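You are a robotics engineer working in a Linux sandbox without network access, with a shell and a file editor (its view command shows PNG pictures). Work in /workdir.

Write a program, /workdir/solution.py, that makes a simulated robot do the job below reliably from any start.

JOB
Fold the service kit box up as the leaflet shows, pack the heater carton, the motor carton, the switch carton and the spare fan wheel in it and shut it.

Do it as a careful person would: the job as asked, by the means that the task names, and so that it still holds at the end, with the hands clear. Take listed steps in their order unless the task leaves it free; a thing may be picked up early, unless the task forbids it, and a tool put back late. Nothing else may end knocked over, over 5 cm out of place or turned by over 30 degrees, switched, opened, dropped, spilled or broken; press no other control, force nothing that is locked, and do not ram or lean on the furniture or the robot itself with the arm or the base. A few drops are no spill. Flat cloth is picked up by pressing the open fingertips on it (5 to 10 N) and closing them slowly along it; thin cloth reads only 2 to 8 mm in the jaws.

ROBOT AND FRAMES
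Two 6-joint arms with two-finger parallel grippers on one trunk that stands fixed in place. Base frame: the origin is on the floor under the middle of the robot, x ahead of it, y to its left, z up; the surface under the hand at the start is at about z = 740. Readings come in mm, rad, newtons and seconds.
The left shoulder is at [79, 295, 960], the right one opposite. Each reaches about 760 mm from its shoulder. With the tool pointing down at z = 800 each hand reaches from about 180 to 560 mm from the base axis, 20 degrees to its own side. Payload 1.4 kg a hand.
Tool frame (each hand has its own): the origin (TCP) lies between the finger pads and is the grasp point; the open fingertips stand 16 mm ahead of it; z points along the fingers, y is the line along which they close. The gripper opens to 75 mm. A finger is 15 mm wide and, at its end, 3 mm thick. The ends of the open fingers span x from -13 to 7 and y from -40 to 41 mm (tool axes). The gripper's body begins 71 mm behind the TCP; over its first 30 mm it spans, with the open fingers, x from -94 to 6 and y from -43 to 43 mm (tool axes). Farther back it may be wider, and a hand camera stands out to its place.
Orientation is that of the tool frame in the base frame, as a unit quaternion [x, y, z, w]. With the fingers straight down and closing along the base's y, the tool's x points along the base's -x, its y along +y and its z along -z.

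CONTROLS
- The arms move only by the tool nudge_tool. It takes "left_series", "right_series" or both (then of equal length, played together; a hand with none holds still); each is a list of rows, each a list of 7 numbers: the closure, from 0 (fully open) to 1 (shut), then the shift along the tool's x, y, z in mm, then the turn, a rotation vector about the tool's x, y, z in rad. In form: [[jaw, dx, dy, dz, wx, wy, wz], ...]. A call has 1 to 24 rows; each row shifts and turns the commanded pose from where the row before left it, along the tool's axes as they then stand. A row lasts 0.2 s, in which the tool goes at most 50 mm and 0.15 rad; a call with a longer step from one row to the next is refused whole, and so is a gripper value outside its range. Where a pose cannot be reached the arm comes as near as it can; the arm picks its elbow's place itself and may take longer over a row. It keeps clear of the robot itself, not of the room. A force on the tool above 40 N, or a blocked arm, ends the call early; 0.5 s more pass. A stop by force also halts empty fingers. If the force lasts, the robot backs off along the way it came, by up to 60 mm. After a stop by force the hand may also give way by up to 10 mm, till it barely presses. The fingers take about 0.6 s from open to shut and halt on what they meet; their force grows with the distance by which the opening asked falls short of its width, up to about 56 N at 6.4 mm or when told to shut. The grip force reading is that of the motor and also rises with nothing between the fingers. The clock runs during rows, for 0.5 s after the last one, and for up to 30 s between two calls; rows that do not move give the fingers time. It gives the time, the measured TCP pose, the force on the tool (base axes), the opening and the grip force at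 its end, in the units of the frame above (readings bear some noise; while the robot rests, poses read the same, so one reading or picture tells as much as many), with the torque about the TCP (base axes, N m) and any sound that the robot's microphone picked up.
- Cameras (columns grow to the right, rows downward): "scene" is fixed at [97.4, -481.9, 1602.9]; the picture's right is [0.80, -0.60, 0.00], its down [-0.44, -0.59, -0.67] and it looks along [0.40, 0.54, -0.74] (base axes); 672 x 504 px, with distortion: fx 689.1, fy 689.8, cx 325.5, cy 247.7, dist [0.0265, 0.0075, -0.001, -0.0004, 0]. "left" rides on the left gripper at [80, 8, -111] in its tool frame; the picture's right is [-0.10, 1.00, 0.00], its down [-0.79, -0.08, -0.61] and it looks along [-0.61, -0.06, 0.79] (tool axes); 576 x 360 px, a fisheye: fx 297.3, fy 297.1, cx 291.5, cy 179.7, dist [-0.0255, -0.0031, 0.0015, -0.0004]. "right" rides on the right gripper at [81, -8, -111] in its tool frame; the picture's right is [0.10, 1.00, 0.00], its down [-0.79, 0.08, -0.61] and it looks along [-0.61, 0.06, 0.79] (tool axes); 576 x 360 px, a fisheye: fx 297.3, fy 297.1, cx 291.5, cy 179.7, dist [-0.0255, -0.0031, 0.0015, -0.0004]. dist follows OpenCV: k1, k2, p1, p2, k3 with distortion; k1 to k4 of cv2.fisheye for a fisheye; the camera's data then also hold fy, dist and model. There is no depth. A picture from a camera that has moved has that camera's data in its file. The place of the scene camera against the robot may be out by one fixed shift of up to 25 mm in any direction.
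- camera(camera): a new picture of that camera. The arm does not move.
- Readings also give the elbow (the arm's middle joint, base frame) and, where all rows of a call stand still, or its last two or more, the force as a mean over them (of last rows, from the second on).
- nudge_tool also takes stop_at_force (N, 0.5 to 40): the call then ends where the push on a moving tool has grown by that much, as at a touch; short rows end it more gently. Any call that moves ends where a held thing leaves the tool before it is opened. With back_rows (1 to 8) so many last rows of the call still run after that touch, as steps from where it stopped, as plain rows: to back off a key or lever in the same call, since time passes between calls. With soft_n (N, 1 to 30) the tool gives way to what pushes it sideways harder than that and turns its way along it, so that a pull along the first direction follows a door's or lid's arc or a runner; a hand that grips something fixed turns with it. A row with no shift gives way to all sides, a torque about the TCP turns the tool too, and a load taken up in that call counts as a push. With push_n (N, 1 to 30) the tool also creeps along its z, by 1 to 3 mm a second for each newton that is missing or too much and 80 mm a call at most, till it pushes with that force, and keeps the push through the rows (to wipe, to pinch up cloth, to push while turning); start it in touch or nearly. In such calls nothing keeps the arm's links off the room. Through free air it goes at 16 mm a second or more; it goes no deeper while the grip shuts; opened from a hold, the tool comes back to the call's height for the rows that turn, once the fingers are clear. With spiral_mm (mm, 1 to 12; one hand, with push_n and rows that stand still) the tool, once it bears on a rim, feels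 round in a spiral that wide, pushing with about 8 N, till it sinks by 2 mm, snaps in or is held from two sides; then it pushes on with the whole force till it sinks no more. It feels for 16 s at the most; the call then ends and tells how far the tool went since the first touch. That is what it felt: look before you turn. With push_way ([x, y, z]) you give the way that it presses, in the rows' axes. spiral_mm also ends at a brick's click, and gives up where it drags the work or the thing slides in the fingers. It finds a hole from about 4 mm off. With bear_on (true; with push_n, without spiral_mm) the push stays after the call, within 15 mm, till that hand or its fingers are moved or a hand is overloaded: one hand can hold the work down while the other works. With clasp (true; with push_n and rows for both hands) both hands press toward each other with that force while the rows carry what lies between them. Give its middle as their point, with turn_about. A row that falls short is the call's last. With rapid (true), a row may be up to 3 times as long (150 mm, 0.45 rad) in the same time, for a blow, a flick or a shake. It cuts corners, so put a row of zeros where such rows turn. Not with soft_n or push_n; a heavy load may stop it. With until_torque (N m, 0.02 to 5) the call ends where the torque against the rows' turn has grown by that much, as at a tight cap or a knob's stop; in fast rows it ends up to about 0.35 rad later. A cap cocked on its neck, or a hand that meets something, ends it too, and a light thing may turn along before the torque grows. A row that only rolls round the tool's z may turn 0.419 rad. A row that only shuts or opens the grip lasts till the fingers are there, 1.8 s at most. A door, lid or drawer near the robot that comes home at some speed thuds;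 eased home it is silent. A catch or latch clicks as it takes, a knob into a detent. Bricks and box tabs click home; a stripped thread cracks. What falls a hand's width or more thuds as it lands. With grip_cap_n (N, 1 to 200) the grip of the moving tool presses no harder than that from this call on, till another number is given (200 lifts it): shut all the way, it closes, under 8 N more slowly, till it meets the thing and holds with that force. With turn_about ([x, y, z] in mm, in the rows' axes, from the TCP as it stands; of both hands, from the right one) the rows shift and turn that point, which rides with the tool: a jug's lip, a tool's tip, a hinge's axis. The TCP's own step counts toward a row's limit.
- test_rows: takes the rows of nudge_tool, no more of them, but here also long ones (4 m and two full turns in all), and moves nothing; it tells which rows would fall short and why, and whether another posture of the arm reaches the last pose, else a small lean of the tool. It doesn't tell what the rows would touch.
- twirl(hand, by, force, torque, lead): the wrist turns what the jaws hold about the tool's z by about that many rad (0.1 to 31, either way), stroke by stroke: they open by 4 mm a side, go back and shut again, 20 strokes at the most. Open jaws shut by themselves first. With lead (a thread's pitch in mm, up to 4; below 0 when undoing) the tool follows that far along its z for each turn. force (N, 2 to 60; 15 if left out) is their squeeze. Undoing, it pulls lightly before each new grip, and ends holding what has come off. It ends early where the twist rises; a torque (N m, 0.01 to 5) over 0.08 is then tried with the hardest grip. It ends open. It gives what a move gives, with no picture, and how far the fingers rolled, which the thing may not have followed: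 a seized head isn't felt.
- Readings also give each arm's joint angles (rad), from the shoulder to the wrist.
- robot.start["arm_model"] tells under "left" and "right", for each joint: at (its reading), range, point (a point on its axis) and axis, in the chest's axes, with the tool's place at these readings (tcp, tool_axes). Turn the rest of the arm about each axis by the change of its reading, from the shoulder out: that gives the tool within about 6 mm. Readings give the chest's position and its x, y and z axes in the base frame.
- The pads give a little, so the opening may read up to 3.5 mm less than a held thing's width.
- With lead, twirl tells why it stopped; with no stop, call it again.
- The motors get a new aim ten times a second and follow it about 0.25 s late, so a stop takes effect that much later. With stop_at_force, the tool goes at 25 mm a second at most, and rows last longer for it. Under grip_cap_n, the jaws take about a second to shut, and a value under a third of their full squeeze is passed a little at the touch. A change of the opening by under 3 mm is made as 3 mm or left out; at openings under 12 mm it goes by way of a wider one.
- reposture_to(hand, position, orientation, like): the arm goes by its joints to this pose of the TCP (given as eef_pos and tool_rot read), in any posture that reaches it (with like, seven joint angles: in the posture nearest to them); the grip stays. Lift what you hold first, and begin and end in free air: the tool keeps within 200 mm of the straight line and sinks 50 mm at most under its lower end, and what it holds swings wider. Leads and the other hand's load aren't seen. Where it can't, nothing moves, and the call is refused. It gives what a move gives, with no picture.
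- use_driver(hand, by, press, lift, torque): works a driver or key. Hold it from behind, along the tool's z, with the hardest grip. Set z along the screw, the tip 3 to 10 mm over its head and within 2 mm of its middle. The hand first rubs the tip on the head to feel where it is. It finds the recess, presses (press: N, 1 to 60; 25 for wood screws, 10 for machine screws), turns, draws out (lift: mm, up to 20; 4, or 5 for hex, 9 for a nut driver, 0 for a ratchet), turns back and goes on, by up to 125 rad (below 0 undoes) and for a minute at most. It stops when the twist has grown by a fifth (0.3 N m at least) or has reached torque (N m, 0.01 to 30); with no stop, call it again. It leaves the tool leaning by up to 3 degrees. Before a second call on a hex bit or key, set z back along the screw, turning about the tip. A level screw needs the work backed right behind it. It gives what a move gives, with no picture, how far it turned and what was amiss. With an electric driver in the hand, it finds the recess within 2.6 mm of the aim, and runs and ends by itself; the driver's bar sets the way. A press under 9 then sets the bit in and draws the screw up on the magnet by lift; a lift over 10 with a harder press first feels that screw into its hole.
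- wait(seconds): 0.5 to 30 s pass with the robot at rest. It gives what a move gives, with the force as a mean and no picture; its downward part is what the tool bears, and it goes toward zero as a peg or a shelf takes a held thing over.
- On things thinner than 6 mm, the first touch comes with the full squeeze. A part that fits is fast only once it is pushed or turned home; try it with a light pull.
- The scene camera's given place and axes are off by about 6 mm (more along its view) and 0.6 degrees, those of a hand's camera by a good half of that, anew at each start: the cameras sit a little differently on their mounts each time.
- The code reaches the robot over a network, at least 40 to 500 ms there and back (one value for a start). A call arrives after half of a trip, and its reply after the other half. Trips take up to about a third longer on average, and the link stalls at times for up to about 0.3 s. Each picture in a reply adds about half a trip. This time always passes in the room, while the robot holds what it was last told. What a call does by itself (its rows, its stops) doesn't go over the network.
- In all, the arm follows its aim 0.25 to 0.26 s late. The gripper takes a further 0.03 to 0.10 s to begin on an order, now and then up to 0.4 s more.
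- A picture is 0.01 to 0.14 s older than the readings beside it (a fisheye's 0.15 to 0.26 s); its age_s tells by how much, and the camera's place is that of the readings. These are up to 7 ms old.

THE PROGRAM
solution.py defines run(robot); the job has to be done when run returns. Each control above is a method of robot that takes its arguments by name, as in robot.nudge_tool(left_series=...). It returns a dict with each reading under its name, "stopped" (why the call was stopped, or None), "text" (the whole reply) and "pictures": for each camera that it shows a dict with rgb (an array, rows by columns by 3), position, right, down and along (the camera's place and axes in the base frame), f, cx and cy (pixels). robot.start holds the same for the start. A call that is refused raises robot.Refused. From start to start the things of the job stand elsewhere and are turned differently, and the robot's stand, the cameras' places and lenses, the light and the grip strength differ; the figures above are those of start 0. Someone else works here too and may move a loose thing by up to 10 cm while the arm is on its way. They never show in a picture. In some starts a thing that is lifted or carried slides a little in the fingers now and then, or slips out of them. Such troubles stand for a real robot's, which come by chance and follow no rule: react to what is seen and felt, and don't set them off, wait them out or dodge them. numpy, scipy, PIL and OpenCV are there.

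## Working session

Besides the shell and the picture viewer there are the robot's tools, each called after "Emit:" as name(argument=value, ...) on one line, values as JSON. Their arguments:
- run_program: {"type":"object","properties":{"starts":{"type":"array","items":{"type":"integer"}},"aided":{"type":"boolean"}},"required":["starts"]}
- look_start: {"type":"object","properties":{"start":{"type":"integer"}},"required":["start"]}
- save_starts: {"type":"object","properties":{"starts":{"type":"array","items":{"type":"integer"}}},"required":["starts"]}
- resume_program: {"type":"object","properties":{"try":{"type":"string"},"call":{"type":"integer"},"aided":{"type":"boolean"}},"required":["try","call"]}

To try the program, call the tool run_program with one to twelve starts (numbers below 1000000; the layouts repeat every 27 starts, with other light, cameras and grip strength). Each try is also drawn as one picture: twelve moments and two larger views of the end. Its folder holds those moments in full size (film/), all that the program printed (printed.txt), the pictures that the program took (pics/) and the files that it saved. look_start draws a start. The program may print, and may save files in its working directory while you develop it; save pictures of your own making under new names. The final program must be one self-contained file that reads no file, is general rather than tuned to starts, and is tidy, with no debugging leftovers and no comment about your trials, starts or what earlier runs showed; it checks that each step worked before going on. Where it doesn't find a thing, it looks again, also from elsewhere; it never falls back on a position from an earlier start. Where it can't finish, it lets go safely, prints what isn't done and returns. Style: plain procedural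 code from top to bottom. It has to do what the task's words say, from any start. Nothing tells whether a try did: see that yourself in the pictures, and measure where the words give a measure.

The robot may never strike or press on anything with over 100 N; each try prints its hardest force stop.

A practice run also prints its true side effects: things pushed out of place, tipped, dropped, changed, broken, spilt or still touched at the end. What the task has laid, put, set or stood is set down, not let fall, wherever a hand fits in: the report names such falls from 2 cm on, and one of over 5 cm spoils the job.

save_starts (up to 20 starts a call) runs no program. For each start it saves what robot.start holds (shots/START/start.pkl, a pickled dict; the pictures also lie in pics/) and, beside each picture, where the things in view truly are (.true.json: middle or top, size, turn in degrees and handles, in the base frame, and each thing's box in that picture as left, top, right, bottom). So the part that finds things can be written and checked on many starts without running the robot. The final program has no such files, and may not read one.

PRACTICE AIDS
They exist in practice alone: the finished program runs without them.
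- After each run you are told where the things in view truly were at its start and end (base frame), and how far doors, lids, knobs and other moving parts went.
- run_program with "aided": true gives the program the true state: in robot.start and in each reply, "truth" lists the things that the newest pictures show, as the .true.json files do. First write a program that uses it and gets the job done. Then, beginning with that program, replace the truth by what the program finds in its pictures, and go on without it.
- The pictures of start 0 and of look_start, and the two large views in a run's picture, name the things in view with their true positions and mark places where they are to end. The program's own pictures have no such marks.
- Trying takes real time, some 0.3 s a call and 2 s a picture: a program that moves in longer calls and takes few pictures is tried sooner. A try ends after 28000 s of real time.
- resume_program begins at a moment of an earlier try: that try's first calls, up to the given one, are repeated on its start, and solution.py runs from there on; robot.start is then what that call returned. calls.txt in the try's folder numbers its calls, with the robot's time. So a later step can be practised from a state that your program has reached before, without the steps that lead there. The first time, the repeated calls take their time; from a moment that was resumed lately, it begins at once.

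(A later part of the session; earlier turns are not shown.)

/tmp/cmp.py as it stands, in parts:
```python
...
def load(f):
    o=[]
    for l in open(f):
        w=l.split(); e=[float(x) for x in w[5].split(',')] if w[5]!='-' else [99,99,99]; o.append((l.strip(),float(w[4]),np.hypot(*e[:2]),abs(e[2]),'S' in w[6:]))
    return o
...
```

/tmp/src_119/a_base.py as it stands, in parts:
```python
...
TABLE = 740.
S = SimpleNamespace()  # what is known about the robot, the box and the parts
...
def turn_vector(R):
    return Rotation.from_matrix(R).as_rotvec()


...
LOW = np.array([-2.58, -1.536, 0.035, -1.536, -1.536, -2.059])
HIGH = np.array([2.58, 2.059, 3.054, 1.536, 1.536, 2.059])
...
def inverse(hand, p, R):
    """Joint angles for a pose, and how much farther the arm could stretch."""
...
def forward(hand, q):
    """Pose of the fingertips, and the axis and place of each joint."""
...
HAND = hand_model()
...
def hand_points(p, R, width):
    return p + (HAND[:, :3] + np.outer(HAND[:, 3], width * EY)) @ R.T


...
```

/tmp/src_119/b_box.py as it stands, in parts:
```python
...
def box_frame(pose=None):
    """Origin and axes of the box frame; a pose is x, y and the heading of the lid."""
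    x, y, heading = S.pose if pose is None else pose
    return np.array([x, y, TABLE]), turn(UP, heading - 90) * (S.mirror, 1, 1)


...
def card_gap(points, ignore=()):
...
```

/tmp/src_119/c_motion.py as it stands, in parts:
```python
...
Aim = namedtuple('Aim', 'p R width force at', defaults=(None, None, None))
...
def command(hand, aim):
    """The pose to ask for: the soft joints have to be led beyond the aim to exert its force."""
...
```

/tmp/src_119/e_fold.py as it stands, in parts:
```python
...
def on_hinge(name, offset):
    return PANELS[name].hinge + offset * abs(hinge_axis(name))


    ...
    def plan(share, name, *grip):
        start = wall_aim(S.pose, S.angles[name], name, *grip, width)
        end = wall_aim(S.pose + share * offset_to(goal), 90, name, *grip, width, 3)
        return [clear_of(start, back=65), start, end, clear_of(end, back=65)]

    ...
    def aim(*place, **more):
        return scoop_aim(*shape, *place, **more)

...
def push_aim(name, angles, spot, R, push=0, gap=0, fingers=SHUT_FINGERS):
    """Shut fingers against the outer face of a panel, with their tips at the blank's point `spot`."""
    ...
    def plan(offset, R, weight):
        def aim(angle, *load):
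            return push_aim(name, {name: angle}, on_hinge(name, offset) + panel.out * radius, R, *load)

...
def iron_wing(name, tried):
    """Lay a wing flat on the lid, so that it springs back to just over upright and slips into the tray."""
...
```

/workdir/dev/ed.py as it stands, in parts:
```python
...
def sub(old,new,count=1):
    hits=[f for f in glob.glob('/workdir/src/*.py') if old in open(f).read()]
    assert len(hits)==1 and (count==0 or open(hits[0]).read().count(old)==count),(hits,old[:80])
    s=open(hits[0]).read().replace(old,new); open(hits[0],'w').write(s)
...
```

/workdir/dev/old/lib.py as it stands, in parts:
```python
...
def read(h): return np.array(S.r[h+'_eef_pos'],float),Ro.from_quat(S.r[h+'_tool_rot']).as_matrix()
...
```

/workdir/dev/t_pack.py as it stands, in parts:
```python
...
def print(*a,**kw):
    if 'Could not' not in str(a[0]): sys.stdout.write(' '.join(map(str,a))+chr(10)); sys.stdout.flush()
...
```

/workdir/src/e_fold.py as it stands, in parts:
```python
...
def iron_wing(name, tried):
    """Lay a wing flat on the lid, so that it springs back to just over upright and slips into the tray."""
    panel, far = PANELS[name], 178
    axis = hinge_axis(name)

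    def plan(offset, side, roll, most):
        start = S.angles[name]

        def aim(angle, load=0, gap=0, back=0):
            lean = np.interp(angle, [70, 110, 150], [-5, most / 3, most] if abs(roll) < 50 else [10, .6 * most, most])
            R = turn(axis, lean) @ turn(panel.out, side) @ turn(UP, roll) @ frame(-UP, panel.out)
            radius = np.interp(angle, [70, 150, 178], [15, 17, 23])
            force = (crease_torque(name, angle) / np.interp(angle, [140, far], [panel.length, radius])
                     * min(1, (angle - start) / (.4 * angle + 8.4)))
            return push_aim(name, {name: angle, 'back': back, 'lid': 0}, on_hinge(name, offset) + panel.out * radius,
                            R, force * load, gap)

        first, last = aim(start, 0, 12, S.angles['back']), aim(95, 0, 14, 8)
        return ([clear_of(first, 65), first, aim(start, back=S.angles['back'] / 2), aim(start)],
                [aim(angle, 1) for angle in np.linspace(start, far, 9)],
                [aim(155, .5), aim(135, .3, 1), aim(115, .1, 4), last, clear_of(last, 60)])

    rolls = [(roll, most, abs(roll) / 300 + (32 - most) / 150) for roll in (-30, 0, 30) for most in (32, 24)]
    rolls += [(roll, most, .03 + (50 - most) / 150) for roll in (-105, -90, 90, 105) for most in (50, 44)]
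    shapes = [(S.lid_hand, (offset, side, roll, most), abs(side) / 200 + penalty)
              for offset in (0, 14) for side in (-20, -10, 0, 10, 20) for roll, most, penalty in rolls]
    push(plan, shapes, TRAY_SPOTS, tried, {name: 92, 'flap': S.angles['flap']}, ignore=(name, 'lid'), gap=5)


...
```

```bash
cd /workdir; cat src/g_run.py; cat dev/h.py | head -150; cat dev/mk.sh dev/sum.sh dev/lg.sh
```

```text
# ---------------------------------------------------------------- the job

def begin(robot):
    S.robot, S.reply, S.carried, S.clicked, S.latched = robot, robot.start, None, False, False
    S.errors, S.usual_errors, S.sightings = *({hand: np.zeros(9) for hand in HANDS} for _ in range(2)), []
    S.sent = {hand: reading(hand) for hand in HANDS}
    S.aim = {hand: actual(hand)._replace(width=75) for hand in HANDS}
    S.jaws = dict.fromkeys(HANDS, 0.)
    S.mount = {hand: given_mount(hand) for hand in HANDS}
    S.pose, S.place, S.mirror, S.angles = np.array([450., 0, -90]), None, 1, dict.fromkeys(PANELS, 0.)
    S.creased, S.parts, S.sizes = {}, {}, {name: part.size for name, part in PARTS.items()}


def raise_side(name, tried):
    ratchet(choose(scoop_options(name, (0, -35, 35), HANDS), tried), 60)


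def raise_inner_wall(name, tried):
    ratchet(choose(scoop_options(name, (0, -15, 15), HANDS, (42, 36)), tried), 22)


def raise_lid_panel(name, tried):
    offsets = (0, -35, 35) if name == 'flap' else (0, 14)
    ratchet(with_hold(scoop_options(name, offsets, [S.lid_hand]), TRAY_SPOTS, tried), 58)


def raise_first_side():
    """The first side is the handle by which the blank is brought to the working place."""
    scores = [max([-1] + [option.score for option in scoop_options(name, (0, -35, 35), HANDS)]) for name in SIDES]
    fold_to(SIDES[np.argmax(scores)], 52, raise_side)
    work_at(FOLDING, 15)
    insist('measure the blank at the working place', lambda: S.sightings[1:], lambda _: calibrate(), 3)


def fold_sides():
    fold_to('inner', 17, raise_inner_wall)  # later the ears would be in the gripper's way
    for name in SIDES:
        fold_to(name, 52, raise_side)
    for name in SIDES:
        fold_to(name, 69, crease_side, wanted=90)


def fold_ears():
    for name in BACK_EARS + FRONT_EARS:
        fold_to(name, 70, fold_ear)
    for name in SIDES:
        fold_to(name, 68, nudge_side, wanted=74)


def fold_front_wall():
    work_on_box('lock the front wall', lambda: S.latched, roll_front_wall)
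    for name in BACK_EARS:
        fold_to(name, 83, lambda name, tried: fold_ear(name, tried, 172), wanted=88)


def fold_back_wall():
    work_at(TIPPING, 15)
    work_on_box('fold the back wall', lambda: S.angles['back'] > 20, crease_back_wall)
    work_on_box('lay the lid flat', lambda: S.angles['back'] < 9, flatten_lid)


def fold_wings_and_flap():
    for name, place in zip(WINGS, (TIPPING, SHUTTING)):
        work_at(place, 15)
        fold_to(name, 52, raise_lid_panel)
        fold_to(name, 90, iron_wing, wanted=130)
    fold_to('flap', 52, raise_lid_panel)
    for name, place in zip(WINGS, (TIPPING, SHUTTING)):
        if S.angles[name] < 87:  # a crease goes on springing back for a while
            work_at(place, 15)
            fold_to(name, 90, iron_wing)


def pack_parts():
    for name in PARTS:
        handle(f'pack the {name}', name, in_tray, pack)


def shut_box():
    centre_box(SHUTTING, 25)
    insist('shut the lid', is_shut, shut_lid, 5)


STEPS = (('find the blank and the parts', survey), ('clear the table round the blank', clear_table),
         ('raise the first side', raise_first_side), ('fold the sides', fold_sides), ('fold the ears', fold_ears),
         ('fold the front wall', fold_front_wall), ('fold the back wall', fold_back_wall),
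         ('fold the wings and the flap', fold_wings_and_flap), ('pack the parts', pack_parts), ('shut the box', shut_box))


def run(robot):
    begin(robot)
    for index, (_, step) in enumerate(STEPS):
        try:
            step()
        except (Trouble, GiveUp) as reason:
            back_off()
            print(f'Stopped ({reason}). Not done: ' + ', '.join(task for task, _ in STEPS[index:]) + '.')
            return
    print('The box is folded, packed and shut.')


# ================================================================ development harness
import pickle, sys, time
H = SimpleNamespace(n=0, truth={}, off=np.zeros(2), shown={}, bx='', data=[], views=[], step=0)
def log(*a): print(*a, file=H.log); H.log.flush()
def I(v): return ','.join(str(int(round(x))) for x in v)
def tname(n):
    e = {'near': 'right' if S.mirror > 0 else 'left', 'far': 'left' if S.mirror > 0 else 'right'}
    w = n.split()
    if w[0] in e: return e[w[0]] + ' ' + ' '.join(w[1:]).replace('wing', 'lid wing')
    return {'front': 'front wall', 'top': 'wall top', 'inner': 'inner wall', 'back': 'back wall', 'lid': 'lid', 'flap': 'lid flap', 'floor': '?'}[n]
def sn(n): return ''.join(w[0] for w in n.split()).upper() if ' ' in n else n
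def tangles(): return {n: H.truth[tname(n)]['now'] for n in PANELS if tname(n) in H.truth}
def tpose():
    b = H.truth.get('service kit box')
    return b and np.array([*(b['centre'][:2] + H.off), wrap(b['yaw'] + 90)])
def tpart(n):
    t = H.truth.get(n)
    return t and np.array([*(t['centre'][:2] + H.off), t['foot_top_z'][0], t['yaw']])
def keep(r):
    if r.get('truth') is not None:
        H.fresh = {t['name'].replace('service kit box ', ''): t for t in r['truth']}; H.truth.update(H.fresh)
def where():
    f = sys._getframe(2); out = []
    while f:
        n = f.f_code.co_name
        if n not in ('move', 'go', 'follow', 'trace', 'creep', '<genexpr>', 'set_jaws', 'call', '<lambda>', 'insist', 'fold_to', 'attempt', 'work_on_box', 'logged', 'run', '<module>', 'h_call', 'h_see_box', 'h_see_part') and f.f_code.co_filename == __file__: out.append(f'{n}:{f.f_lineno}' if not out else n)
        f = f.f_back
    return '<'.join(out[:2])
_call = call
def h_call(control, **kw):
    r = _call(control, **kw); H.n += 1; keep(r)
    if control == 'test_rows':
        if 'fall short' in r['text']: log('   no:', r['text'][:110].replace('\n', ' '))
    elif control == 'wait': pass
    elif control != 'camera':
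        hs = ''
        for h in HANDS:
            if h + '_series' in kw:
                a = actual(h); ax = box_frame()[1]
                hs += f" {h[0]}:{I(to_box(a).p)} e{I((a.p - S.aim[h].p) @ ax)} F{I(r[h + '_force'] @ ax)} o{opening(h):.0f} g{r[h + '_finger_force']:.0f}"
        ex = [l for l in r['text'].split('\n') if not l.startswith(('time_s', 'left_', 'right_', 'chest', 'left joints allow', 'right joints allow', 'stopped in row', 'stops so far'))]
        ch = ''
        if H.aided:
            T = tangles(); ch = ' '.join(f'{sn(n)}={v:.0f}' for n, v in T.items() if abs(v - H.shown.get(n, 0)) > 1.5); H.shown.update({n: v for n, v in T.items() if abs(v - H.shown.get(n, 0)) > 1.5})
        log(f"#{H.n} {where()}{hs} | {ch}" + (f" STOP {r['stopped'][:150]}" if r['stopped'] else '') + ''.join(' >> ' + l[:150] for l in ex))
        if FILM and any(w in where() for w in FILM): r2 = _call('camera', camera='scene'); H.n += 1; keep(r2)
    else: H.views.append((H.n, r['pictures'][kw['camera']]))
    return r
call = h_call
def pack_views(views): return [(v.hand, v.q, v.n, v.lens, v.jpg) for v in views]
_snap = snap
def snap(hand):
    v = _snap(hand); v.n = H.n; v.jpg = cv2.imencode('.png', H.views.pop()[1]['rgb'])[1]; return v
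def record(kind, views, **more):
    H.data.append(dict(kind=kind, n=H.n, where=where(), views=pack_views(views), state={k: ({h: tuple(m) for h, m in S.mount.items()} if k == 'mount' else pickle.loads(pickle.dumps(getattr(S, k, None)))) for k in ('pose', 'angles', 'mirror', 'errors', 'mount', 'parts', 'carried', 'latched')},
                       tpose=tpose() if H.aided else None, tangles=tangles() if H.aided else None, tparts={n: tpart(n) for n in PARTS} if H.aided else None, **more))
    with open('data.pkl', 'ab') as f: pickle.dump(H.data.pop(), f)
_see_box = see_box
def h_see_box(views, unsure=()):
    record('box', views, unsure=list(unsure)); old = dict(S.angles); t0 = time.process_time()
    cams = _see_box(views, unsure)
    msg = ''
    if H.aided:
        T = tangles(); tp = tpose()
        if SEE:
            d = np.r_[S.pose[:2] - tp[:2], wrap(S.pose[2] - tp[2])]; bad = ' '.join(f'{sn(n)}={S.angles[n]:.0f}/{v:.0f}' for n, v in T.items() if abs(S.angles[n] - v) > 5)
            msg = f' err {np.round(d, 1).tolist()} {bad}' + (' BAD' if abs(d).max() > 4 or any(abs(S.angles[n] - v) > 10 for n, v in T.items()) else '')
        if SEE < 2: S.pose = tp; S.angles.update(T)
    log(f"   SEE#{H.n} {where()} {I(S.pose)}", ' '.join(f'{sn(n)}={v:.0f}' for n, v in S.angles.items() if abs(v - old[n]) > 3 or n in unsure and len(unsure) < 6) + msg + (' tip ' + I((cams[0].p - cams[0].R @ S.mount[views[0].hand].R.T @ S.mount[views[0].hand].p - actual(views[0].hand).p) @ box_frame()[1]) if len(views) == 1 else ''))
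    return cams
see_box = h_see_box
_see_part = see_part
def h_see_part(name, views):
    record('part', views, name=name); ok = None; msg = ''
    if SEE or not H.aided: ok = _see_part(name, views)
    if H.aided and tpart(name) is not None:
        t = tpart(name)
        if ok and SEE: msg = f'err {np.round(np.r_[S.parts[name][:3] - t[:3], wrap(S.parts[name][3] - t[3], 180)], 1).tolist()}'
        elif SEE: msg = 'BAD'
        if SEE < 2: S.parts[name] = t; ok = True
    log('   PART', name, ok and I(S.parts[name]), ok and I(to_box(Aim(S.parts[name][:3], np.eye(3))).p), msg)
    return ok
see_part = h_see_part
_calibrate = calibrate
def calibrate():
    log('   blank', I(S.pose)); _calibrate()
    if H.aided: H.off = np.zeros(2); H.off = (S.pose - tpose())[:2]
    log('   CAL', np.round(S.pose, 1), 'off', np.round(H.off, 1), H.aided and tpose()[2], *[f'{I(np.degrees(S.errors[h][:6]) * 10)}/{I(S.errors[h][6:])}' for h in HANDS])
_fit_blank = fit_blank
def fit_blank(view, poses):
    record('blank', [view], poses=poses); f = _fit_blank(view, poses); log('   fit', view.hand, round(f[0]), I(f[2])); return f
_choose, _with_hold = choose, with_hold
def describe(o): return f'{o.hand} {o.score:.2f} ' + ' '.join(str(x) for x in (o.shape if isinstance(o.shape, tuple) else ()) if not isinstance(x, (np.ndarray, tuple))) + f' z{I(100 * to_box(o.aims[1]).R[:, 2])} x{I(100 * to_box(o.aims[1]).R[:, 0])}'
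def choose(options, skip=0):
    o = _choose(options, skip); log('   OPT', where(), describe(o), len(options)); return o
def with_hold(options, spots, skip=0):
    o = _with_hold(options, spots, skip); log('   OPT', where(), describe(o), len(options), 'hold', I(to_box(S.aim[other(o.hand)]).p[:2])); return o
_insist = insist
def insist(task, done, act, tries=4, anyway=False):
    def logged(k):
        dump(f'c{H.n}'); log(f'=== {task} try {k} (call {H.n}, step {H.step})')
        try: act(k)
        except Trouble as t:
            log('   TROUBLE', t)
            if HALT: raise RuntimeError('halt')
            raise
    _insist(task, done, logged, tries, anyway)
def dump(name):
    d = {k: v for k, v in vars(S).items() if k not in ('robot', 'reply', 'first_views')}
    d = {k: ({h: tuple(a) for h, a in v.items()} if k in ('aim', 'mount') else v) for k, v in d.items()}
    pickle.dump((d, H.n, H.off, H.step, H.truth, pack_views(getattr(S, 'first_views', []))), open(f'state_{name}.pkl', 'wb'))
def unpack_view(hand, q, n, lens, png):
    v = as_view(hand, q, dict(zip(('f', 'fy', 'cx', 'cy', 'dist'), lens), rgb=cv2.imdecode(png, 1))); v.n, v.jpg = n, png; return v
_print = print
def run(robot):
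    H.log = open('log.txt', 'w'); H.aided = robot.start.get('truth') is not None; keep(robot.start)
    if STATE:
        import base64
        d, H.n, H.off, H.step, H.truth, fv = pickle.loads(base64.b64decode(STATE)); vars(S).update(d); S.robot, S.reply = robot, robot.start; S.place = d.get('place'); S.creased = d.get('creased', {}); S.trust = d.get('trust', 2); S.edges = d.get('edges', (-600, 420)); S.sightings = d.get('sightings', [1]); S.usual_errors = d.get('usual_errors', dict(S.errors)); S.sizes = d.get('sizes') or {n: p.size for n, p in PARTS.items()}
        S.aim = {h: Aim(*a) for h, a in S.aim.items()}; S.mount = {h: Aim(*a) for h, a in S.mount.items()}; S.first_views = [unpack_view(*v) for v in fv]
    else: begin(robot)
    try:
        if 'prepare' in globals(): prepare()
        if 'experiment' in globals(): return experiment()
        for H.step in range(H.step, min(UNTIL, len(STEPS))):
            dump(f'c{H.n}'); log(f'##### step {H.step} {STEPS[H.step][0]} (call {H.n}) t={S.reply["time_s"]:.0f}')
            STEPS[H.step][1]()
        H.step += 1; dump(f'c{H.n}'); log('##### END', H.n, f't={S.reply["time_s"]:.0f}')
        if UNTIL > 10: call('wait', seconds=20); review(['back', 'lid'])
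    except (Trouble, GiveUp, RuntimeError) as e: log('##### FAILED', repr(e)); call('camera', camera='scene')
    except Exception:
        import traceback; log(traceback.format_exc()[-1200:])
#!/bin/bash
# mk.sh "SEE=0;UNTIL=99;HALT=0;FILM=()" [RUN[_start] call] [exp.py]
cd /workdir; cat src/[a-g]_*.py > solution.py; [ "$1" = final ] && exit
echo "SEE=0;UNTIL=99;HALT=0;FILM=();STATE=None;$1" >> solution.py
if [ -n "$2" ]; then python3 - $2 $3 >> solution.py <<'P'
import sys,glob,base64
r=sys.argv[1].split('_'); d=glob.glob(f'runs/{int(r[0]):03d}_start'+(r[1] if r[1:] else '*'))[0]; print('STATE=',repr(base64.b64encode(open(f'{d}/state_c{sys.argv[2]}.pkl','rb').read()).decode()))
P
fi
cat dev/h.py $4 >> solution.py; python3 -c "import solution"
#!/bin/bash
cd /workdir; date; n=$(ls runs | tail -1 | cut -c1-3); for r in runs/${1:-$n}_*; do echo $r; grep -E '^(#####|===|   TROUBLE|Traceback|[A-Za-z]*Error)|STOP' $r/log.txt | grep -vE 'try 0|##### step|held thing left' | cut -c1-130; done
#!/bin/bash
# lg.sh [RUN [START]] ; V=1 shows moves; A=from call, N=lines
d=$(ls -d /workdir/runs/${1:+$(printf %03d $1)}*${2:+start$2} | tail -1)
awk -v a=${A:-0} -v v=${V:-0} '{ if (match($0,/^#[0-9]+/)) n=substr($0,2,RLENGTH-1)+0; if (n<a) next; if ($0 ~ /^#[0-9]/ && $0 !~ /STOP|>>/ && (v==0 || $2 ~ /^(travel|go_home|settle)/)) next; if (v==0 && $0 ~ /SEE#/ && $0 !~ /BAD|review/) next; print }' $d/log.txt | grep -v -E "${X:-^zzz}" | sed -E 's/ o0 g4.//g; s/ \| *$//; s/np.float64//g; s/:[0-9]+</</; s/<logged//; s/<finish//; s/\.0,/,/g' | cut -c1-${W:-150} | if [ -n "$A" ]; then head -${N:-60}; else tail -${N:-60}; fi
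```

```bash
cd /workdir; for s in 19 20 21 22; do echo == $s; grep -E "fold the (near|far) wing|OPT.*iron|SEE.*(NW|FW)=" runs/119_start$s/log.txt | cut -c1-170 | grep -vE "SEE.*ratchet" | tail -22; done; cat dev/off.py
```

```text
== 19
=== fold the near wing try 0 (call 623, step 7)
   SEE#666 review:897<finish 415,33,-87 NW=60 err [-1.6, -0.5, -0.3] 
=== fold the near wing try 0 (call 666, step 7)
   OPT push:1425<iron_wing right 0.00 14 0 0 32 z-9,0,-100 x100,0,-9 41 hold 0,-35
   SEE#692 review:897<finish 418,34,-84 flap=0 NW=98 err [-2.7, -0.9, 0.1] 
   SEE#696 look:886<shift_box 419,32,-84 NW=94 err [-1.2, -3.3, -0.3]  tip 0,0,0
=== fold the far wing try 0 (call 709, step 7)
   SEE#747 review:897<finish 399,48,-93 FW=67 err [-1.4, -1.3, -0.9] 
=== fold the far wing try 0 (call 747, step 7)
   OPT push:1425<iron_wing right 0.23 14 0 -105 50 z-17,0,-98 x25,97,-4 64 hold 0,-35
   SEE#754 look:886<push 401,47,-92 NW=99 err [0.5, -2.3, -0.4]  tip -1,-1,1
   SEE#773 review:897<finish 398,48,-94 flap=0 FW=98 err [-0.5, -1.2, -0.3] 
   SEE#829 look:886<way_into_tray 399,47,-95 NW=101 err [0.6, -1.4, -0.9]  tip 0,0,0
   SEE#844 review:897<finish 398,48,-94 NW=100 err [-0.7, -0.7, -0.3] 
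   SEE#1002 look:886<tuck_flap 398,59,-95 back=78 lid=73 flap=51 NW=83 FW=99 err [0.8, 3.2, -1.1] back=78/91 lid=73/58 NW=83/98 BAD tip -1,-1,2
   SEE#1025 review:897<press_lid 399,62,-95 back=88 lid=89 err [1.1, -1.2, -0.6] lid=89/95 NW=82/97 BAD
   SEE#1030 review:897 399,62,-94 back=88 lid=89 err [1.1, -0.6, -0.4] lid=89/95 NW=82/97 BAD
== 20
=== fold the near wing try 0 (call 603, step 7)
   SEE#646 review:897<finish 406,-34,83 NW=61 err [-0.6, 1.0, 0.1] 
=== fold the near wing try 0 (call 646, step 7)
   OPT push:1425<iron_wing left 0.05 14 0 0 32 z-9,0,-100 x100,0,-9 45 hold 0,-35
   SEE#672 review:897<finish 408,-34,82 flap=0 NW=101 err [-1.4, 0.6, -0.5] 
=== fold the far wing try 0 (call 689, step 7)
   SEE#726 review:897<finish 400,-45,93 FW=70 err [-0.5, 1.3, -0.3] 
=== fold the far wing try 0 (call 726, step 7)
   OPT push:1425<iron_wing left 0.25 14 0 -105 50 z-18,0,-98 x25,97,-5 68 hold 0,-35
   SEE#752 review:897<finish 397,-45,94 flap=0 FW=100 err [-1.6, 1.6, -0.1] 
   SEE#837 look:886<way_into_tray 398,-46,93 NW=100 err [-0.7, 0.3, -0.5]  tip 1,0,1
   SEE#913 look:886<tuck_flap 400,-43,94 NW=101 err [1.0, 3.3, -0.2]  tip 0,0,1
   SEE#940 look:886<tuck_flap 404,-50,94 back=92 lid=60 flap=50 NW=85 err [1.7, 0.6, 0.3] flap=50/44 NW=85/100 BAD tip -1,0,1
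   SEE#963 review:897<press_lid 405,-52,94 back=87 lid=90 err [1.5, 0.9, -1.0] lid=90/95 NBE=97/90 NW=83/99 BAD
   SEE#968 review:897 405,-53,94 back=89 lid=89 err [2.2, -0.1, -0.9] lid=89/95 NBE=97/90 NW=82/99 BAD
== 21
   SEE#646 look:886<shift_box 398,32,-84 NW=55 FBE=93 err [0.8, -0.1, -0.2]  tip 0,-1,-2
   SEE#684 review:897<finish 417,31,-82 NW=62 err [-1.7, 0.8, -0.2] 
=== fold the near wing try 0 (call 684, step 7)
   OPT push:1425<iron_wing right 0.11 14 0 0 24 z-9,0,-100 x100,0,-9 42 hold 0,-35
   SEE#710 review:897<finish 420,32,-79 flap=0 NW=92 err [-3.0, 0.3, 0.4] 
=== fold the far wing try 0 (call 727, step 7)
   SEE#765 review:897<finish 397,47,-92 FBE=90 FW=70 err [-1.3, 0.5, 0.3] 
=== fold the far wing try 0 (call 765, step 7)
   OPT push:1425<iron_wing right 0.25 14 0 -105 50 z-17,0,-98 x25,97,-4 54 hold 0,-35
   SEE#791 review:897<finish 395,46,-93 flap=0 FW=98 err [-1.1, 0.9, -0.5] 
   SEE#834 review:897<finish 395,46,-94 flap=61 FW=99 err [-2.1, 0.4, 0.4] 
   SEE#838 look:886<shift_box 399,45,-94 NW=91 FW=94 err [2.0, -0.2, -0.1]  tip -1,-1,-3
   SEE#851 review:897<finish 404,33,-82 NS=90 FS=90 FW=98 err [-1.7, 1.0, 0.1] 
   SEE#866 look:886<way_into_tray 407,31,-82 NW=88 FW=113 err [0.5, -1.5, -0.4] FW=113/98 BAD tip 0,-1,0
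   SEE#874 look:886<carry 408,31,-82  err [2.1, -0.8, -0.2] FW=114/98 BAD tip 0,0,0
   SEE#881 review:897<finish 405,33,-82 FW=98 err [-1.5, 1.2, 0.1] 
   SEE#910 review:897<finish 405,33,-82 NW=86 err [-1.3, 1.0, 0.1] 
   SEE#972 look:886<shift_box 408,32,-82 NW=91 err [2.0, -0.2, -0.4]  tip -1,-1,-3
   SEE#996 look:886<lift_lid 396,44,-92 flap=64 NW=87 err [-1.0, 0.3, -0.5]  tip 1,0,0
   SEE#1016 look:886<tuck_flap 400,51,-93 NW=84 err [2.0, 1.3, -0.3] NW=84/89 tip 0,0,0
   SEE#1039 review:897<press_lid 398,54,-93 back=89 lid=89 NW=80 err [-0.8, -0.2, 0.4] lid=89/95 NBE=96/90 NW=80/88
   SEE#1044 review:897 398,54,-93 back=89 lid=89 err [-0.9, 0.1, 0.4] lid=89/95 NBE=95/90 NW=80/88
== 22
=== fold the near wing try 0 (call 611, step 7)
   SEE#655 review:897<finish 400,-40,80 NW=62 err [-1.7, -1.1, -0.5] 
=== fold the near wing try 0 (call 655, step 7)
   OPT push:1425<iron_wing left 0.03 14 0 0 24 z-9,0,-100 x100,0,-9 44 hold 0,-35
   SEE#681 review:897<finish 405,-43,76 flap=0 NW=96 err [-1.4, -1.7, -0.4] NW=96/90
   SEE#685 look:886<shift_box 410,-38,75  err [3.1, 3.2, -0.8] NW=96/90 tip -1,0,-3
   SEE#698 review:897<finish 400,-48,92 NS=90 NW=91 FS=90 err [-0.7, 0.1, 0.0] 
=== fold the far wing try 0 (call 698, step 7)
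   SEE#735 review:897<finish 399,-48,93 NBE=96 FW=65 err [-0.6, 0.5, -0.1] 
=== fold the far wing try 0 (call 735, step 7)
   OPT push:1425<iron_wing left 0.25 14 0 -105 50 z-17,0,-98 x25,97,-4 53 hold 0,-35
   SEE#761 review:897<finish 397,-47,95 flap=0 FW=99 err [-0.6, 1.2, -0.2] 
   SEE#797 review:897<finish 397,-46,95 flap=56 FW=100 err [-1.8, 0.7, -0.1] 
   SEE#913 look:886<way_into_tray 399,-46,95 flap=79 FW=95 err [0.3, 1.5, 0.1] flap=79/59 BAD tip 1,0,0
   SEE#921 look:886<carry 399,-45,95 flap=69 NW=92 err [0.3, 2.0, 0.1] flap=69/59 BAD tip 1,0,-1
   SEE#928 review:897<finish 397,-47,95 NW=87 FW=99 err [-1.5, 0.2, -0.1] flap=66/59
   SEE#932 look:886<tuck_flap 399,-46,95 NW=92 err [0.4, 1.0, -0.2] flap=65/59 tip 0,0,0
   SEE#959 look:886<tuck_flap 401,-56,95 back=92 lid=58 flap=51 NW=83 err [2.1, 1.3, 0.6] NW=83/89 tip 0,1,0
   SEE#982 review:897<press_lid 402,-62,94 back=88 lid=90 err [1.2, 0.6, -1.0] lid=90/95 NBE=97/90 NW=82/89
   SEE#987 review:897 402,-62,94 back=88 lid=89 err [1.1, 0.5, -1.0] lid=89/95 NBE=96/90 NW=82/89
import pickle,glob,sys,json,time
exec(''.join(open(f).read() for f in sorted(glob.glob('/workdir/src/[a-g]_*.py'))))
S.creased={}; S.errors={h:np.zeros(9) for h in HANDS}; S.angles=dict.fromkeys(PANELS,0.); S.parts={}; S.sizes={n:p.size for n,p in PARTS.items()}; S.mirror=1; S.carried=None; S.latched=False; S.place=None; S.sightings=[]; S.lid_hand='right'; S.aim={h:home(h) for h in HANDS}; S.jaws=dict.fromkeys(HANDS,0.)
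def I(v): return ','.join(str(int(round(x))) for x in v)
def things(k):
    T={}
    for c in ('scene','left','right'):
        t=json.load(open(f'/workdir/shots/{k}/pics/000_{c}.true.json')); T.update({x['name']:x for x in (t.get('things',t) if isinstance(t,dict) else t)})
    return T
def layout(k):
    T=things(k); b=T['service kit box']; S.pose=np.array([*b['centre'][:2],wrap(b['yaw']+90)]); S.mirror=-1 if sin(S.pose[2])>0 else 1; S.lid_hand='right' if S.mirror>0 else 'left'
    S.parts={n:np.array([*T[n]['centre'][:2],TABLE,T[n]['yaw']]) for n in PARTS}; S.angles=dict.fromkeys(PANELS,0.)
def unpack_view(hand,q,n,lens,png):
    v=as_view(hand,q,dict(zip(('f','fy','cx','cy','dist'),lens),rgb=cv2.imdecode(png,1))); v.n=n; return v
def records(run,kind=None):
    r=str(run).split('_')
    with open(glob.glob(f'/workdir/runs/{int(r[0]):03d}_start'+(r[1] if r[1:] else '*')+'/data.pkl')[0],'rb') as f:
        class U(pickle.Unpickler):
            def find_class(s,m,n): return Aim if n=='Aim' else super().find_class(m,n)
        while f.peek(1):
            r=U(f).load()
            if kind in (None,r['kind']): yield r
def restore(r): vars(S).update(pickle.loads(pickle.dumps(r['state']))); S.mount={h:Aim(*m) for h,m in S.mount.items()}; return [unpack_view(*v) for v in r['views']]
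```

```bash
cd /workdir; cat > /tmp/t2.py <<'E'
exec(open('/workdir/dev/off.py').read())
class U(pickle.Unpickler):
    def find_class(s,m,n): return Aim if n=='Aim' else super().find_class(m,n)
def margins(hand, aim):
    sent = command(hand, aim)
    M = {'table':(hand_points(aim.p, aim.R, aim.width or 0)[HAND[:, 2] < -61, 2].min() - TABLE) / 100,'str':inverse(hand, aim.p - S.errors[hand][6:], aim.R)[1] / 100}
    if aim.force is not None:
        M['off']=1.25 - np.linalg.norm(sent[0] - aim.p) / 100; M['rot']=3 * (.36 - np.linalg.norm(turn_vector(sent[1] @ aim.R.T)))
    for k,(p, R) in enumerate([sent] + [aim[:2]] * (aim.force is not None)):
        q, stretch = inverse(hand, p, R)
        points = hand_points(p, R, 40)
        trunk = np.interp(points[:, 2], [850, 930], [178, 150]) - 25 * (HAND[:, 0] > 55)
        M[f'low{k}_{(q-LOW).argmin()}']=(q - LOW).min(); M[f'high{k}_{(HIGH-q).argmin()}']=(HIGH - q).min(); M[f'stretch{k}']=stretch/100; M[f'trunk{k}']=(points[:, 0] - trunk).min() / 150; M[f'wrist{k}']=(forward(hand, q)[3][3:, 0].min() - 165) / 200
    k=min(M,key=M.get); return k,round(M[k],2)
def push(plan,shapes,*a,**k):
    res=[]
    for hand,shape,pen in shapes:
        way_in,arc,way_out=plan(*shape)
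        o=[*way_in[:2], arc[0], arc[len(arc) * 5 // 9], arc[-1], way_out[0]]
        m=[margins(hand,x) for x in o]; j=min(range(6),key=lambda i:m[i][1])
        pts=np.array([hand_points(aim.p, aim.R, aim.width or 0) for aim in o])
        res.append((round(min(.3,m[j][1])-pen,2),shape,j,m[j],round(card_gap(pts.reshape(-1,3),k['ignore']),1)))
    res.sort(key=lambda r:-r[0])
    for r in res[:10]: print('  ',r)
for run,c in (('119_start22',655),('119_start21',684)):
    d=U(open(f'/workdir/runs/{run}/state_c{c}.pkl','rb')).load()[0]; vars(S).update(d); S.aim={h:Aim(*a) for h,a in S.aim.items()}
    print(run,S.pose)
    iron_wing('near wing',0)
E
python3 /tmp/t2.py
```

```text
119_start22 [399.70385276 -40.24479416  80.46639856]
   (np.float64(0.04), (14, 0, 0, 24), 1, ('trunk0', np.float64(0.09)), np.float64(29.5))
   (np.float64(0.03), (14, -10, 0, 24), 1, ('trunk0', np.float64(0.13)), np.float64(24.5))
   (np.float64(0.02), (0, 0, 0, 24), 1, ('trunk0', np.float64(0.07)), np.float64(35.9))
   (np.float64(0.01), (0, -20, 0, 32), 1, ('trunk0', np.float64(0.11)), np.float64(0.6))
   (np.float64(0.01), (0, -10, 0, 32), 4, ('high1_3', np.float64(0.06)), np.float64(10.8))
   (np.float64(0.01), (14, -10, 0, 32), 4, ('high1_3', np.float64(0.06)), np.float64(10.2))
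   (np.float64(0.01), (14, 0, 0, 32), 4, ('high1_3', np.float64(0.01)), np.float64(18.5))
   (np.float64(0.01), (14, 0, 30, 24), 1, ('trunk0', np.float64(0.16)), np.float64(28.5))
   (np.float64(0.0), (0, 0, 0, 32), 4, ('high1_3', np.float64(0.0)), np.float64(19.3))
   (np.float64(-0.0), (0, 0, 30, 24), 1, ('trunk0', np.float64(0.15)), np.float64(35.8))
119_start21 [416.51352907  30.9163234  -82.19023577]
   (np.float64(0.12), (14, 0, 0, 24), 1, ('trunk0', np.float64(0.17)), np.float64(29.2))
   (np.float64(0.1), (0, 0, 0, 24), 1, ('trunk0', np.float64(0.15)), np.float64(35.0))
   (np.float64(0.1), (14, -10, 0, 24), 1, ('trunk0', np.float64(0.2)), np.float64(23.9))
   (np.float64(0.08), (14, 0, 30, 24), 4, ('high1_3', np.float64(0.23)), np.float64(28.3))
   (np.float64(0.07), (0, 0, 30, 24), 1, ('trunk0', np.float64(0.22)), np.float64(35.2))
   (np.float64(0.06), (0, -10, 0, 24), 1, ('trunk0', np.float64(0.16)), np.float64(26.0))
   (np.float64(0.06), (14, -20, 0, 24), 1, ('trunk0', np.float64(0.21)), np.float64(14.2))
   (np.float64(0.06), (14, -10, 30, 24), 1, ('trunk0', np.float64(0.26)), np.float64(25.8))
   (np.float64(0.05), (0, -10, 30, 24), 1, ('trunk0', np.float64(0.25)), np.float64(34.2))
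   (0.05, (14, -20, -30, 24), 1, ('trunk0', np.float64(0.3)), np.float64(8.7))
```

```bash
cd /workdir; V=1 A=655 N=24 dev/lg.sh 119 22 | sed -E 's/ r:[^|]*//' ; V=1 A=646 N=20 dev/lg.sh 119 20 | sed -E 's/ r:[^|]*//'
```

```text
#658 with_hold<with_hold
#659 with_hold<with_hold
   OPT push<iron_wing left 0.03 14 0 0 24 z-9,0,-100 x100,0,-9 44 hold 0,-35
   SEE#662 look<push 400,-40,80  err [-1, -0.8, -1.0]  tip 1,-1,0
#663 push<iron_wing l:138,209,3 e4,-1,0 F5,2,2
#664 push<iron_wing l:116,210,9 e-2,0,1 F0,-1,-1 | NW=86
#665 push<iron_wing l:80,210,20 e-16,0,-2 F4,1,1 | NW=118
#666 push<iron_wing l:57,211,11 e-21,1,-10 F4,1,1 | NW=141
#667 push<iron_wing l:59,212,5 e-5,2,-7 F11,1,10 | NW=153
#668 push<iron_wing l:64,212,2 e5,2,-4 F0,0,12 | NW=156
#669 push<iron_wing l:64,212,2 e5,2,-4 F2,-1,12
#670 push<iron_wing l:122,207,97 e3,1,-2 F1,0,-3 | NW=90
#674 finish<push
   SEE#681 review 405,-43,76 flap=0 NW=96 err [-1.4, -1.7, -0.4] NW=96/90
=== bring the box in front of the robot try 0 (call 681, step 7)
   OPT shift_box<centre_box left 0.30 1 near side -20 z0,0,-100 x0,100,0 39
   SEE#685 look<shift_box 410,-38,75  err [3.1, 3.2, -0.8] NW=96/90 tip -1,0,-3
#686 shift_box<centre_box l:86,-22,35 e0,-2,4 F1,1,0 o32 g0
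#687 shift_box<centre_box l:86,-21,35 e-1,-1,3 F0,0,1 o2 g58
#688 shift_box<centre_box l:81,-53,35 e-3,0,1 F7,7,1 o2 g57
#689 shift_box<centre_box l:83,-55,35 e-4,-2,1 F-8,-8,1 o2 g56
#690 shift_box<centre_box l:86,-21,35 e-3,-2,1 F-1,-2,0 o32 g0
#691 shift_box<centre_box l:87,-19,95 e0,1,-4 F-4,-7,0 o32 g0
   SEE#698 review 400,-48,92 NS=90 NW=91 FS=90 err [-0.7, 0.1, 0.0] 
#649 with_hold<with_hold
#650 with_hold<with_hold
   OPT push<iron_wing left 0.05 14 0 0 32 z-9,0,-100 x100,0,-9 45 hold 0,-35
   SEE#653 look<push 406,-34,83  err [-1.2, 0.5, -0.4]  tip 1,0,0
#654 push<iron_wing l:137,211,3 e3,1,0 F5,2,1
#655 push<iron_wing l:116,210,9 e-3,0,1 F5,0,2 | NW=86
#656 push<iron_wing l:85,209,21 e-14,-1,-2 F7,1,1 | NW=121
#657 push<iron_wing l:60,209,17 e-20,-1,-6 F7,1,5 | NW=146
#658 push<iron_wing l:55,209,5 e-9,-1,-8 F-3,-1,7 | NW=172
#659 push<iron_wing l:55,209,3 e-4,-1,-3 F4,0,15
#660 push<iron_wing l:55,209,3 e-4,-1,-3 F4,0,14
#661 push<iron_wing l:122,206,97 e2,0,-3 F1,0,-2 | NW=100
#665 finish<push
   SEE#672 review 408,-34,82 flap=0 NW=101 err [-1.4, 0.6, -0.5] 
=== bring the box in front of the robot try 0 (call 672, step 7)
   OPT shift_box<centre_box left 0.30 1 near side -20 z0,0,-100 x0,100,0 39
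   SEE#676 look<shift_box 411,-31,81  err [2.1, 3.4, -1.1]  tip -1,1,-2
#677 shift_box<centre_box l:86,-22,35 e-1,-2,4 F0,-1,1 o32 g0
#678 shift_box<centre_box l:86,-21,32 e0,-1,1 F-2,-1,0 o2 g60
#679 shift_box<centre_box l:88,-52,35 e-2,0,0 F0,1,-1 o2 g60
```

```bash
cd /workdir; cat dev/ed.py; cat > /tmp/e.py <<'E'
exec(open('/workdir/dev/ed.py').read())
sub("def plan(offset, side, roll, most):\n        start = S.angles[name]\n", "def plan(offset, side, roll, most):\n        start, reach = S.angles[name], max(23, 55 - most)  # steeper fingers tend to slide back toward the crease\n")
sub("radius = np.interp(angle, [70, 150, 178], [15, 17, 23])", "radius = np.interp(angle, [70, 150, far], [15, 17, reach])")
sub("np.interp(angle, [140, far], [panel.length, radius])", "np.interp(angle, [140, far], [panel.length, min(23, radius)])")
sub("for roll in (-30, 0, 30) for most in (32, 24)]", "for roll in (-30, 0, 30) for most in (32, 28, 24)]")
sub("abs(roll) / 300 + (32 - most) / 150)", "abs(roll) / 300 + (32 - most) / 90)")
E
python3 /tmp/e.py; python3 /tmp/t2.py | grep -A3 start; cat > /tmp/x.py <<'E'
def experiment():
    global ranked
    _r = ranked
    ranked = lambda c, *a, **k: _r([x for x in c if not (len(x[3]) == 4 and x[3][3] in (28, 32))], *a, **k)
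    iron_wing('near wing', 0)
E
dev/mk.sh "SEE=2;HALT=0;UNTIL=99;FILM=()" 119_22 655 /tmp/x.py
```

```text
import glob
def sub(old,new,count=1):
    hits=[f for f in glob.glob('/workdir/src/*.py') if old in open(f).read()]
    assert len(hits)==1 and (count==0 or open(hits[0]).read().count(old)==count),(hits,old[:80])
    s=open(hits[0]).read().replace(old,new); open(hits[0],'w').write(s)
def redef(name,new):
    import re
    for f in glob.glob('/workdir/src/*.py'):
        s=open(f).read(); m=re.search(rf'^def {name}\(.*?\n(?=\n\n\S|\Z|\n\n\Z)',s,re.S|re.M)
        if m: open(f,'w').write(s[:m.start()]+(new.strip('\n')+'\n' if new else '')+s[m.end()+(0 if new else 2):]); return
    assert 0,name
119_start22 [399.70385276 -40.24479416  80.46639856]
   (np.float64(0.05), (14, 0, 0, 28), 1, ('trunk0', np.float64(0.09)), np.float64(27.0))
   (np.float64(0.04), (14, -10, 0, 28), 1, ('trunk0', np.float64(0.13)), np.float64(18.4))
   (np.float64(0.03), (0, 0, 0, 28), 1, ('trunk0', np.float64(0.07)), np.float64(27.8))
--
119_start21 [416.51352907  30.9163234  -82.19023577]
   (np.float64(0.08), (14, 0, 0, 24), 1, ('trunk0', np.float64(0.17)), np.float64(29.3))
   (np.float64(0.06), (0, 0, 0, 24), 1, ('trunk0', np.float64(0.15)), np.float64(35.3))
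   (np.float64(0.06), (14, -10, 0, 24), 1, ('trunk0', np.float64(0.2)), np.float64(24.1))
```

Emit:
resume_program(try="119_start22", call=655, aided=true)

```text
start 22: the program ran to its end; ended at 1461 s after 26 calls; force stops 0; side effects: none; picture: runs/120_start22/film.png
truly, at the start (base frame, mm): service kit box middle [442.0, -182.0, 741.0], turned -14.0 degrees; heater carton middle [449.0, 270.0, 753.0], turned -89.0 degrees; service kit box inside top [442.0, -180.0, 743.0], turned -14.0 degrees; motor carton middle [654.0, 211.0, 753.0], turned -115.0 degrees; switch carton middle [509.0, -365.0, 751.0], turned 104.0 degrees; spare fan wheel middle [591.0, -410.0, 748.0], turned -56.0 degrees; service kit box left lid wing middle [390.0, 22.0, 741.0], turned to 0.0 degrees (shut 90.0, open 0.0); service kit box left back ear middle [357.0, -64.0, 741.0], turned to 0.0 degrees (shut 90.0, open 0.0); yellow banded nozzle middle [320.0, -700.0, 763.0], turned -90.0 degrees; service kit box lid middle [487.0, -5.0, 741.0], turned to -0.0 degrees (shut 90.0, open 0.0); service kit box left side middle [334.0, -154.0, 741.0], turned to -0.0 degrees (shut 90.0, open 0.0); service kit box lid flap middle [508.0, 76.0, 741.0], turned to 0.0 degrees (shut 90.0, open 0.0); service kit box back wall middle [465.0, -91.0, 741.0], turned to -0.0 degrees (shut 90.0, open 0.0); service kit box inner wall middle [405.0, -326.0, 741.0], turned to 0.0 degrees (shut 90.0, open 0.0); blue banded nozzle middle [395.0, -740.0, 767.0], turned -90.0 degrees; service kit box left front ear middle [311.0, -246.0, 741.0], turned to -0.0 degrees (shut 90.0, open 0.0)
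truly, at the end (base frame, mm): service kit box middle [408.0, -41.0, 741.0], turned -14.0 degrees; heater carton middle [542.0, 351.0, 753.0], turned 0.0 degrees; service kit box inside top [408.0, -40.0, 743.0], turned -14.0 degrees; motor carton middle [654.0, 211.0, 753.0], turned -115.0 degrees; switch carton middle [492.0, -449.0, 751.0], turned 180.0 degrees; spare fan wheel middle [591.0, -410.0, 748.0], turned -56.0 degrees; service kit box left lid wing middle [372.0, 157.0, 767.0], turned to 90.1 degrees (shut 90.0, open 0.0); service kit box wall top middle [392.0, -105.0, 791.0], turned to 83.2 degrees (shut 90.0, open 0.0); service kit box lid flap middle [471.0, 217.0, 754.0], turned to 0.5 degrees (shut 90.0, open 0.0); service kit box front wall middle [392.0, -109.0, 766.0], turned to 89.4 degrees (shut 90.0, open 0.0); service kit box inner wall middle [393.0, -102.0, 767.0], turned to 95.9 degrees (shut 90.0, open 0.0); service kit box lid middle [451.0, 136.0, 749.0], turned to -0.2 degrees (shut 90.0, open 0.0); service kit box left back ear middle [365.0, 34.0, 766.0], turned to 96.4 degrees (shut 90.0, open 0.0); service kit box left side middle [323.0, -21.0, 766.0], turned to 88.9 degrees (shut 90.0, open 0.0); service kit box back wall middle [430.0, 50.0, 743.0], turned to 3.7 degrees (shut 90.0, open 0.0); service kit box right side middle [492.0, -62.0, 766.0], turned to 89.0 degrees (shut 90.0, open 0.0)
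truly, parts that move: service kit box left lid wing turns from 90 (shut) to 0 (open) degrees: 0 at the start, 0 to 157.4 on the way, 90.1 at the end; service kit box left back ear turns from 90 (shut) to 0 (open) degrees: 0 at the start, -1.2 to 172 on the way, 96.4 at the end; service kit box lid turns from 90 (shut) to 0 (open) degrees: -0 at the start, -1.6 to 1.4 on the way, -0.2 at the end; service kit box left side turns from 90 (shut) to 0 (open) degrees: -0 at the start, -0 to 121.2 on the way, 88.9 at the end; service kit box lid flap turns from 90 (shut) to 0 (open) degrees: 0 at the start, 0 to 0.5 on the way, 0.5 at the end; service kit box back wall turns from 90 (shut) to 0 (open) degrees: -0 at the start, -3.8 to 86.2 on the way, 3.7 at the end; service kit box inner wall turns from 90 (shut) to 0 (open) degrees: 0 at the start, 0 to 124 on the way, 95.9 at the end; service kit box left front ear turns from 90 (shut) to 0 (open) degrees: -0 at the start, -1.2 to 153.3 on the way, 89.6 at the end
```

```bash
cd /workdir; V=1 A=655 N=24 dev/lg.sh 120 | sed -E 's/ r:[^|]*//'
```

```text
#658 with_hold<with_hold
#659 with_hold<with_hold
   OPT push<iron_wing left -0.00 14 0 0 24 z-9,0,-100 x100,0,-9 28 hold 0,-35
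   SEE#662 look<push 401,-40,80  err [-0.8, -0.7, -0.9]  tip 1,-1,0
#663 push<iron_wing l:137,209,3 e3,-1,0 F2,1,1
#664 push<iron_wing l:116,210,10 e-3,0,1 F6,0,1 | lid=-2 NW=86
#665 push<iron_wing l:80,209,20 e-16,-1,-2 F1,-2,0 | NW=119
#666 push<iron_wing l:57,210,12 e-21,0,-9 F6,0,3 | NW=141
#667 push<iron_wing l:59,213,6 e-1,3,-7 F6,1,7 | lid=-0 NW=153
#668 push<iron_wing l:64,213,2 e13,3,-4 F6,0,13 | NW=157
#669 push<iron_wing l:64,213,2 e13,3,-4 F6,1,12
#670 push<iron_wing l:121,206,97 e2,0,-3 F-2,0,0 | NW=90
#674 finish<push
   SEE#681 review 405,-43,76 flap=0 NW=96 err [-1.5, -1.6, 0.1] NW=96/90
```

```bash
cd /workdir; cat > /tmp/e.py <<'E'
exec(open('/workdir/dev/ed.py').read())
sub("start, reach = S.angles[name], max(23, 55 - most)  # steeper fingers tend to slide back toward the crease\n", "start = S.angles[name]\n")
sub("[15, 17, reach])", "[15, 17, 23])")
sub("[panel.length, min(23, radius)])", "[panel.length, radius])")
sub("""            return push_aim(name, {name: angle, 'back': back, 'lid': 0}, on_hinge(name, offset) + panel.out * radius,
                            R, force * load, gap)
""", """            press = push_aim(name, {name: angle, 'back': back, 'lid': 0}, on_hinge(name, offset) + panel.out * radius,
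                             R, force * load, gap)
            if angle > 160:  # steep fingers would slide down the wing toward the crease
                press = press._replace(force=press.force - box_frame()[1] @ panel.out * max(0, 33 - most) * (angle - 160) / 36)
            return press
""")
E
python3 /tmp/e.py; dev/mk.sh "SEE=2;HALT=0;UNTIL=99;FILM=()" 119_22 655 /tmp/x.py
```

```text
(no output)
```

Emit:
resume_program(try="119_start22", call=655, aided=true)

```text
start 22: the program ran to its end; ended at 1461 s after 26 calls; force stops 0; side effects: none; picture: runs/121_start22/film.png
truly, at the start (base frame, mm): service kit box middle [442.0, -182.0, 741.0], turned -14.0 degrees; heater carton middle [449.0, 270.0, 753.0], turned -89.0 degrees; service kit box inside top [442.0, -180.0, 743.0], turned -14.0 degrees; motor carton middle [654.0, 211.0, 753.0], turned -115.0 degrees; switch carton middle [509.0, -365.0, 751.0], turned 104.0 degrees; spare fan wheel middle [591.0, -410.0, 748.0], turned -56.0 degrees; service kit box left lid wing middle [390.0, 22.0, 741.0], turned to 0.0 degrees (shut 90.0, open 0.0); service kit box left back ear middle [357.0, -64.0, 741.0], turned to 0.0 degrees (shut 90.0, open 0.0); yellow banded nozzle middle [320.0, -700.0, 763.0], turned -90.0 degrees; service kit box lid middle [487.0, -5.0, 741.0], turned to -0.0 degrees (shut 90.0, open 0.0); service kit box left side middle [334.0, -154.0, 741.0], turned to -0.0 degrees (shut 90.0, open 0.0); service kit box lid flap middle [508.0, 76.0, 741.0], turned to 0.0 degrees (shut 90.0, open 0.0); service kit box back wall middle [465.0, -91.0, 741.0], turned to -0.0 degrees (shut 90.0, open 0.0); service kit box inner wall middle [405.0, -326.0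, 741.0], turned to 0.0 degrees (shut 90.0, open 0.0); blue banded nozzle middle [395.0, -740.0, 767.0], turned -90.0 degrees; service kit box left front ear middle [311.0, -246.0, 741.0], turned to -0.0 degrees (shut 90.0, open 0.0)
truly, at the end (base frame, mm): service kit box middle [408.0, -41.0, 741.0], turned -14.0 degrees; heater carton middle [542.0, 351.0, 753.0], turned 0.0 degrees; service kit box inside top [409.0, -40.0, 743.0], turned -14.0 degrees; motor carton middle [654.0, 211.0, 753.0], turned -115.0 degrees; switch carton middle [492.0, -449.0, 751.0], turned 180.0 degrees; spare fan wheel middle [591.0, -410.0, 748.0], turned -56.0 degrees; service kit box left lid wing middle [373.0, 157.0, 767.0], turned to 89.7 degrees (shut 90.0, open 0.0); service kit box wall top middle [392.0, -106.0, 791.0], turned to 83.2 degrees (shut 90.0, open 0.0); service kit box lid flap middle [473.0, 216.0, 754.0], turned to 0.5 degrees (shut 90.0, open 0.0); service kit box front wall middle [391.0, -109.0, 766.0], turned to 89.4 degrees (shut 90.0, open 0.0); service kit box inner wall middle [393.0, -102.0, 767.0], turned to 95.9 degrees (shut 90.0, open 0.0); service kit box lid middle [452.0, 135.0, 749.0], turned to -0.2 degrees (shut 90.0, open 0.0); service kit box left back ear middle [366.0, 34.0, 766.0], turned to 96.4 degrees (shut 90.0, open 0.0); service kit box left side middle [324.0, -20.0, 766.0], turned to 88.9 degrees (shut 90.0, open 0.0); service kit box right side middle [493.0, -63.0, 766.0], turned to 89.0 degrees (shut 90.0, open 0.0); service kit box back wall middle [431.0, 49.0, 743.0], turned to 3.7 degrees (shut 90.0, open 0.0)
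truly, parts that move: service kit box left lid wing turns from 90 (shut) to 0 (open) degrees: 0 at the start, 0 to 154.6 on the way, 89.7 at the end; service kit box left back ear turns from 90 (shut) to 0 (open) degrees: 0 at the start, 0 to 96.4 on the way, 96.4 at the end; service kit box lid turns from 90 (shut) to 0 (open) degrees: -0 at the start, -1.5 to -0 on the way, -0.2 at the end; service kit box left side turns from 90 (shut) to 0 (open) degrees: -0 at the start, -0 to 89 on the way, 88.9 at the end; service kit box lid flap turns from 90 (shut) to 0 (open) degrees: 0 at the start, 0 to 0.5 on the way, 0.5 at the end; service kit box back wall turns from 90 (shut) to 0 (open) degrees: -0 at the start, -0 to 3.7 on the way, 3.7 at the end; service kit box inner wall turns from 90 (shut) to 0 (open) degrees: 0 at the start, 0 to 95.9 on the way, 95.9 at the end; service kit box left front ear turns from 90 (shut) to 0 (open) degrees: -0 at the start, -0 to -0 on the way, -0 at the end
```

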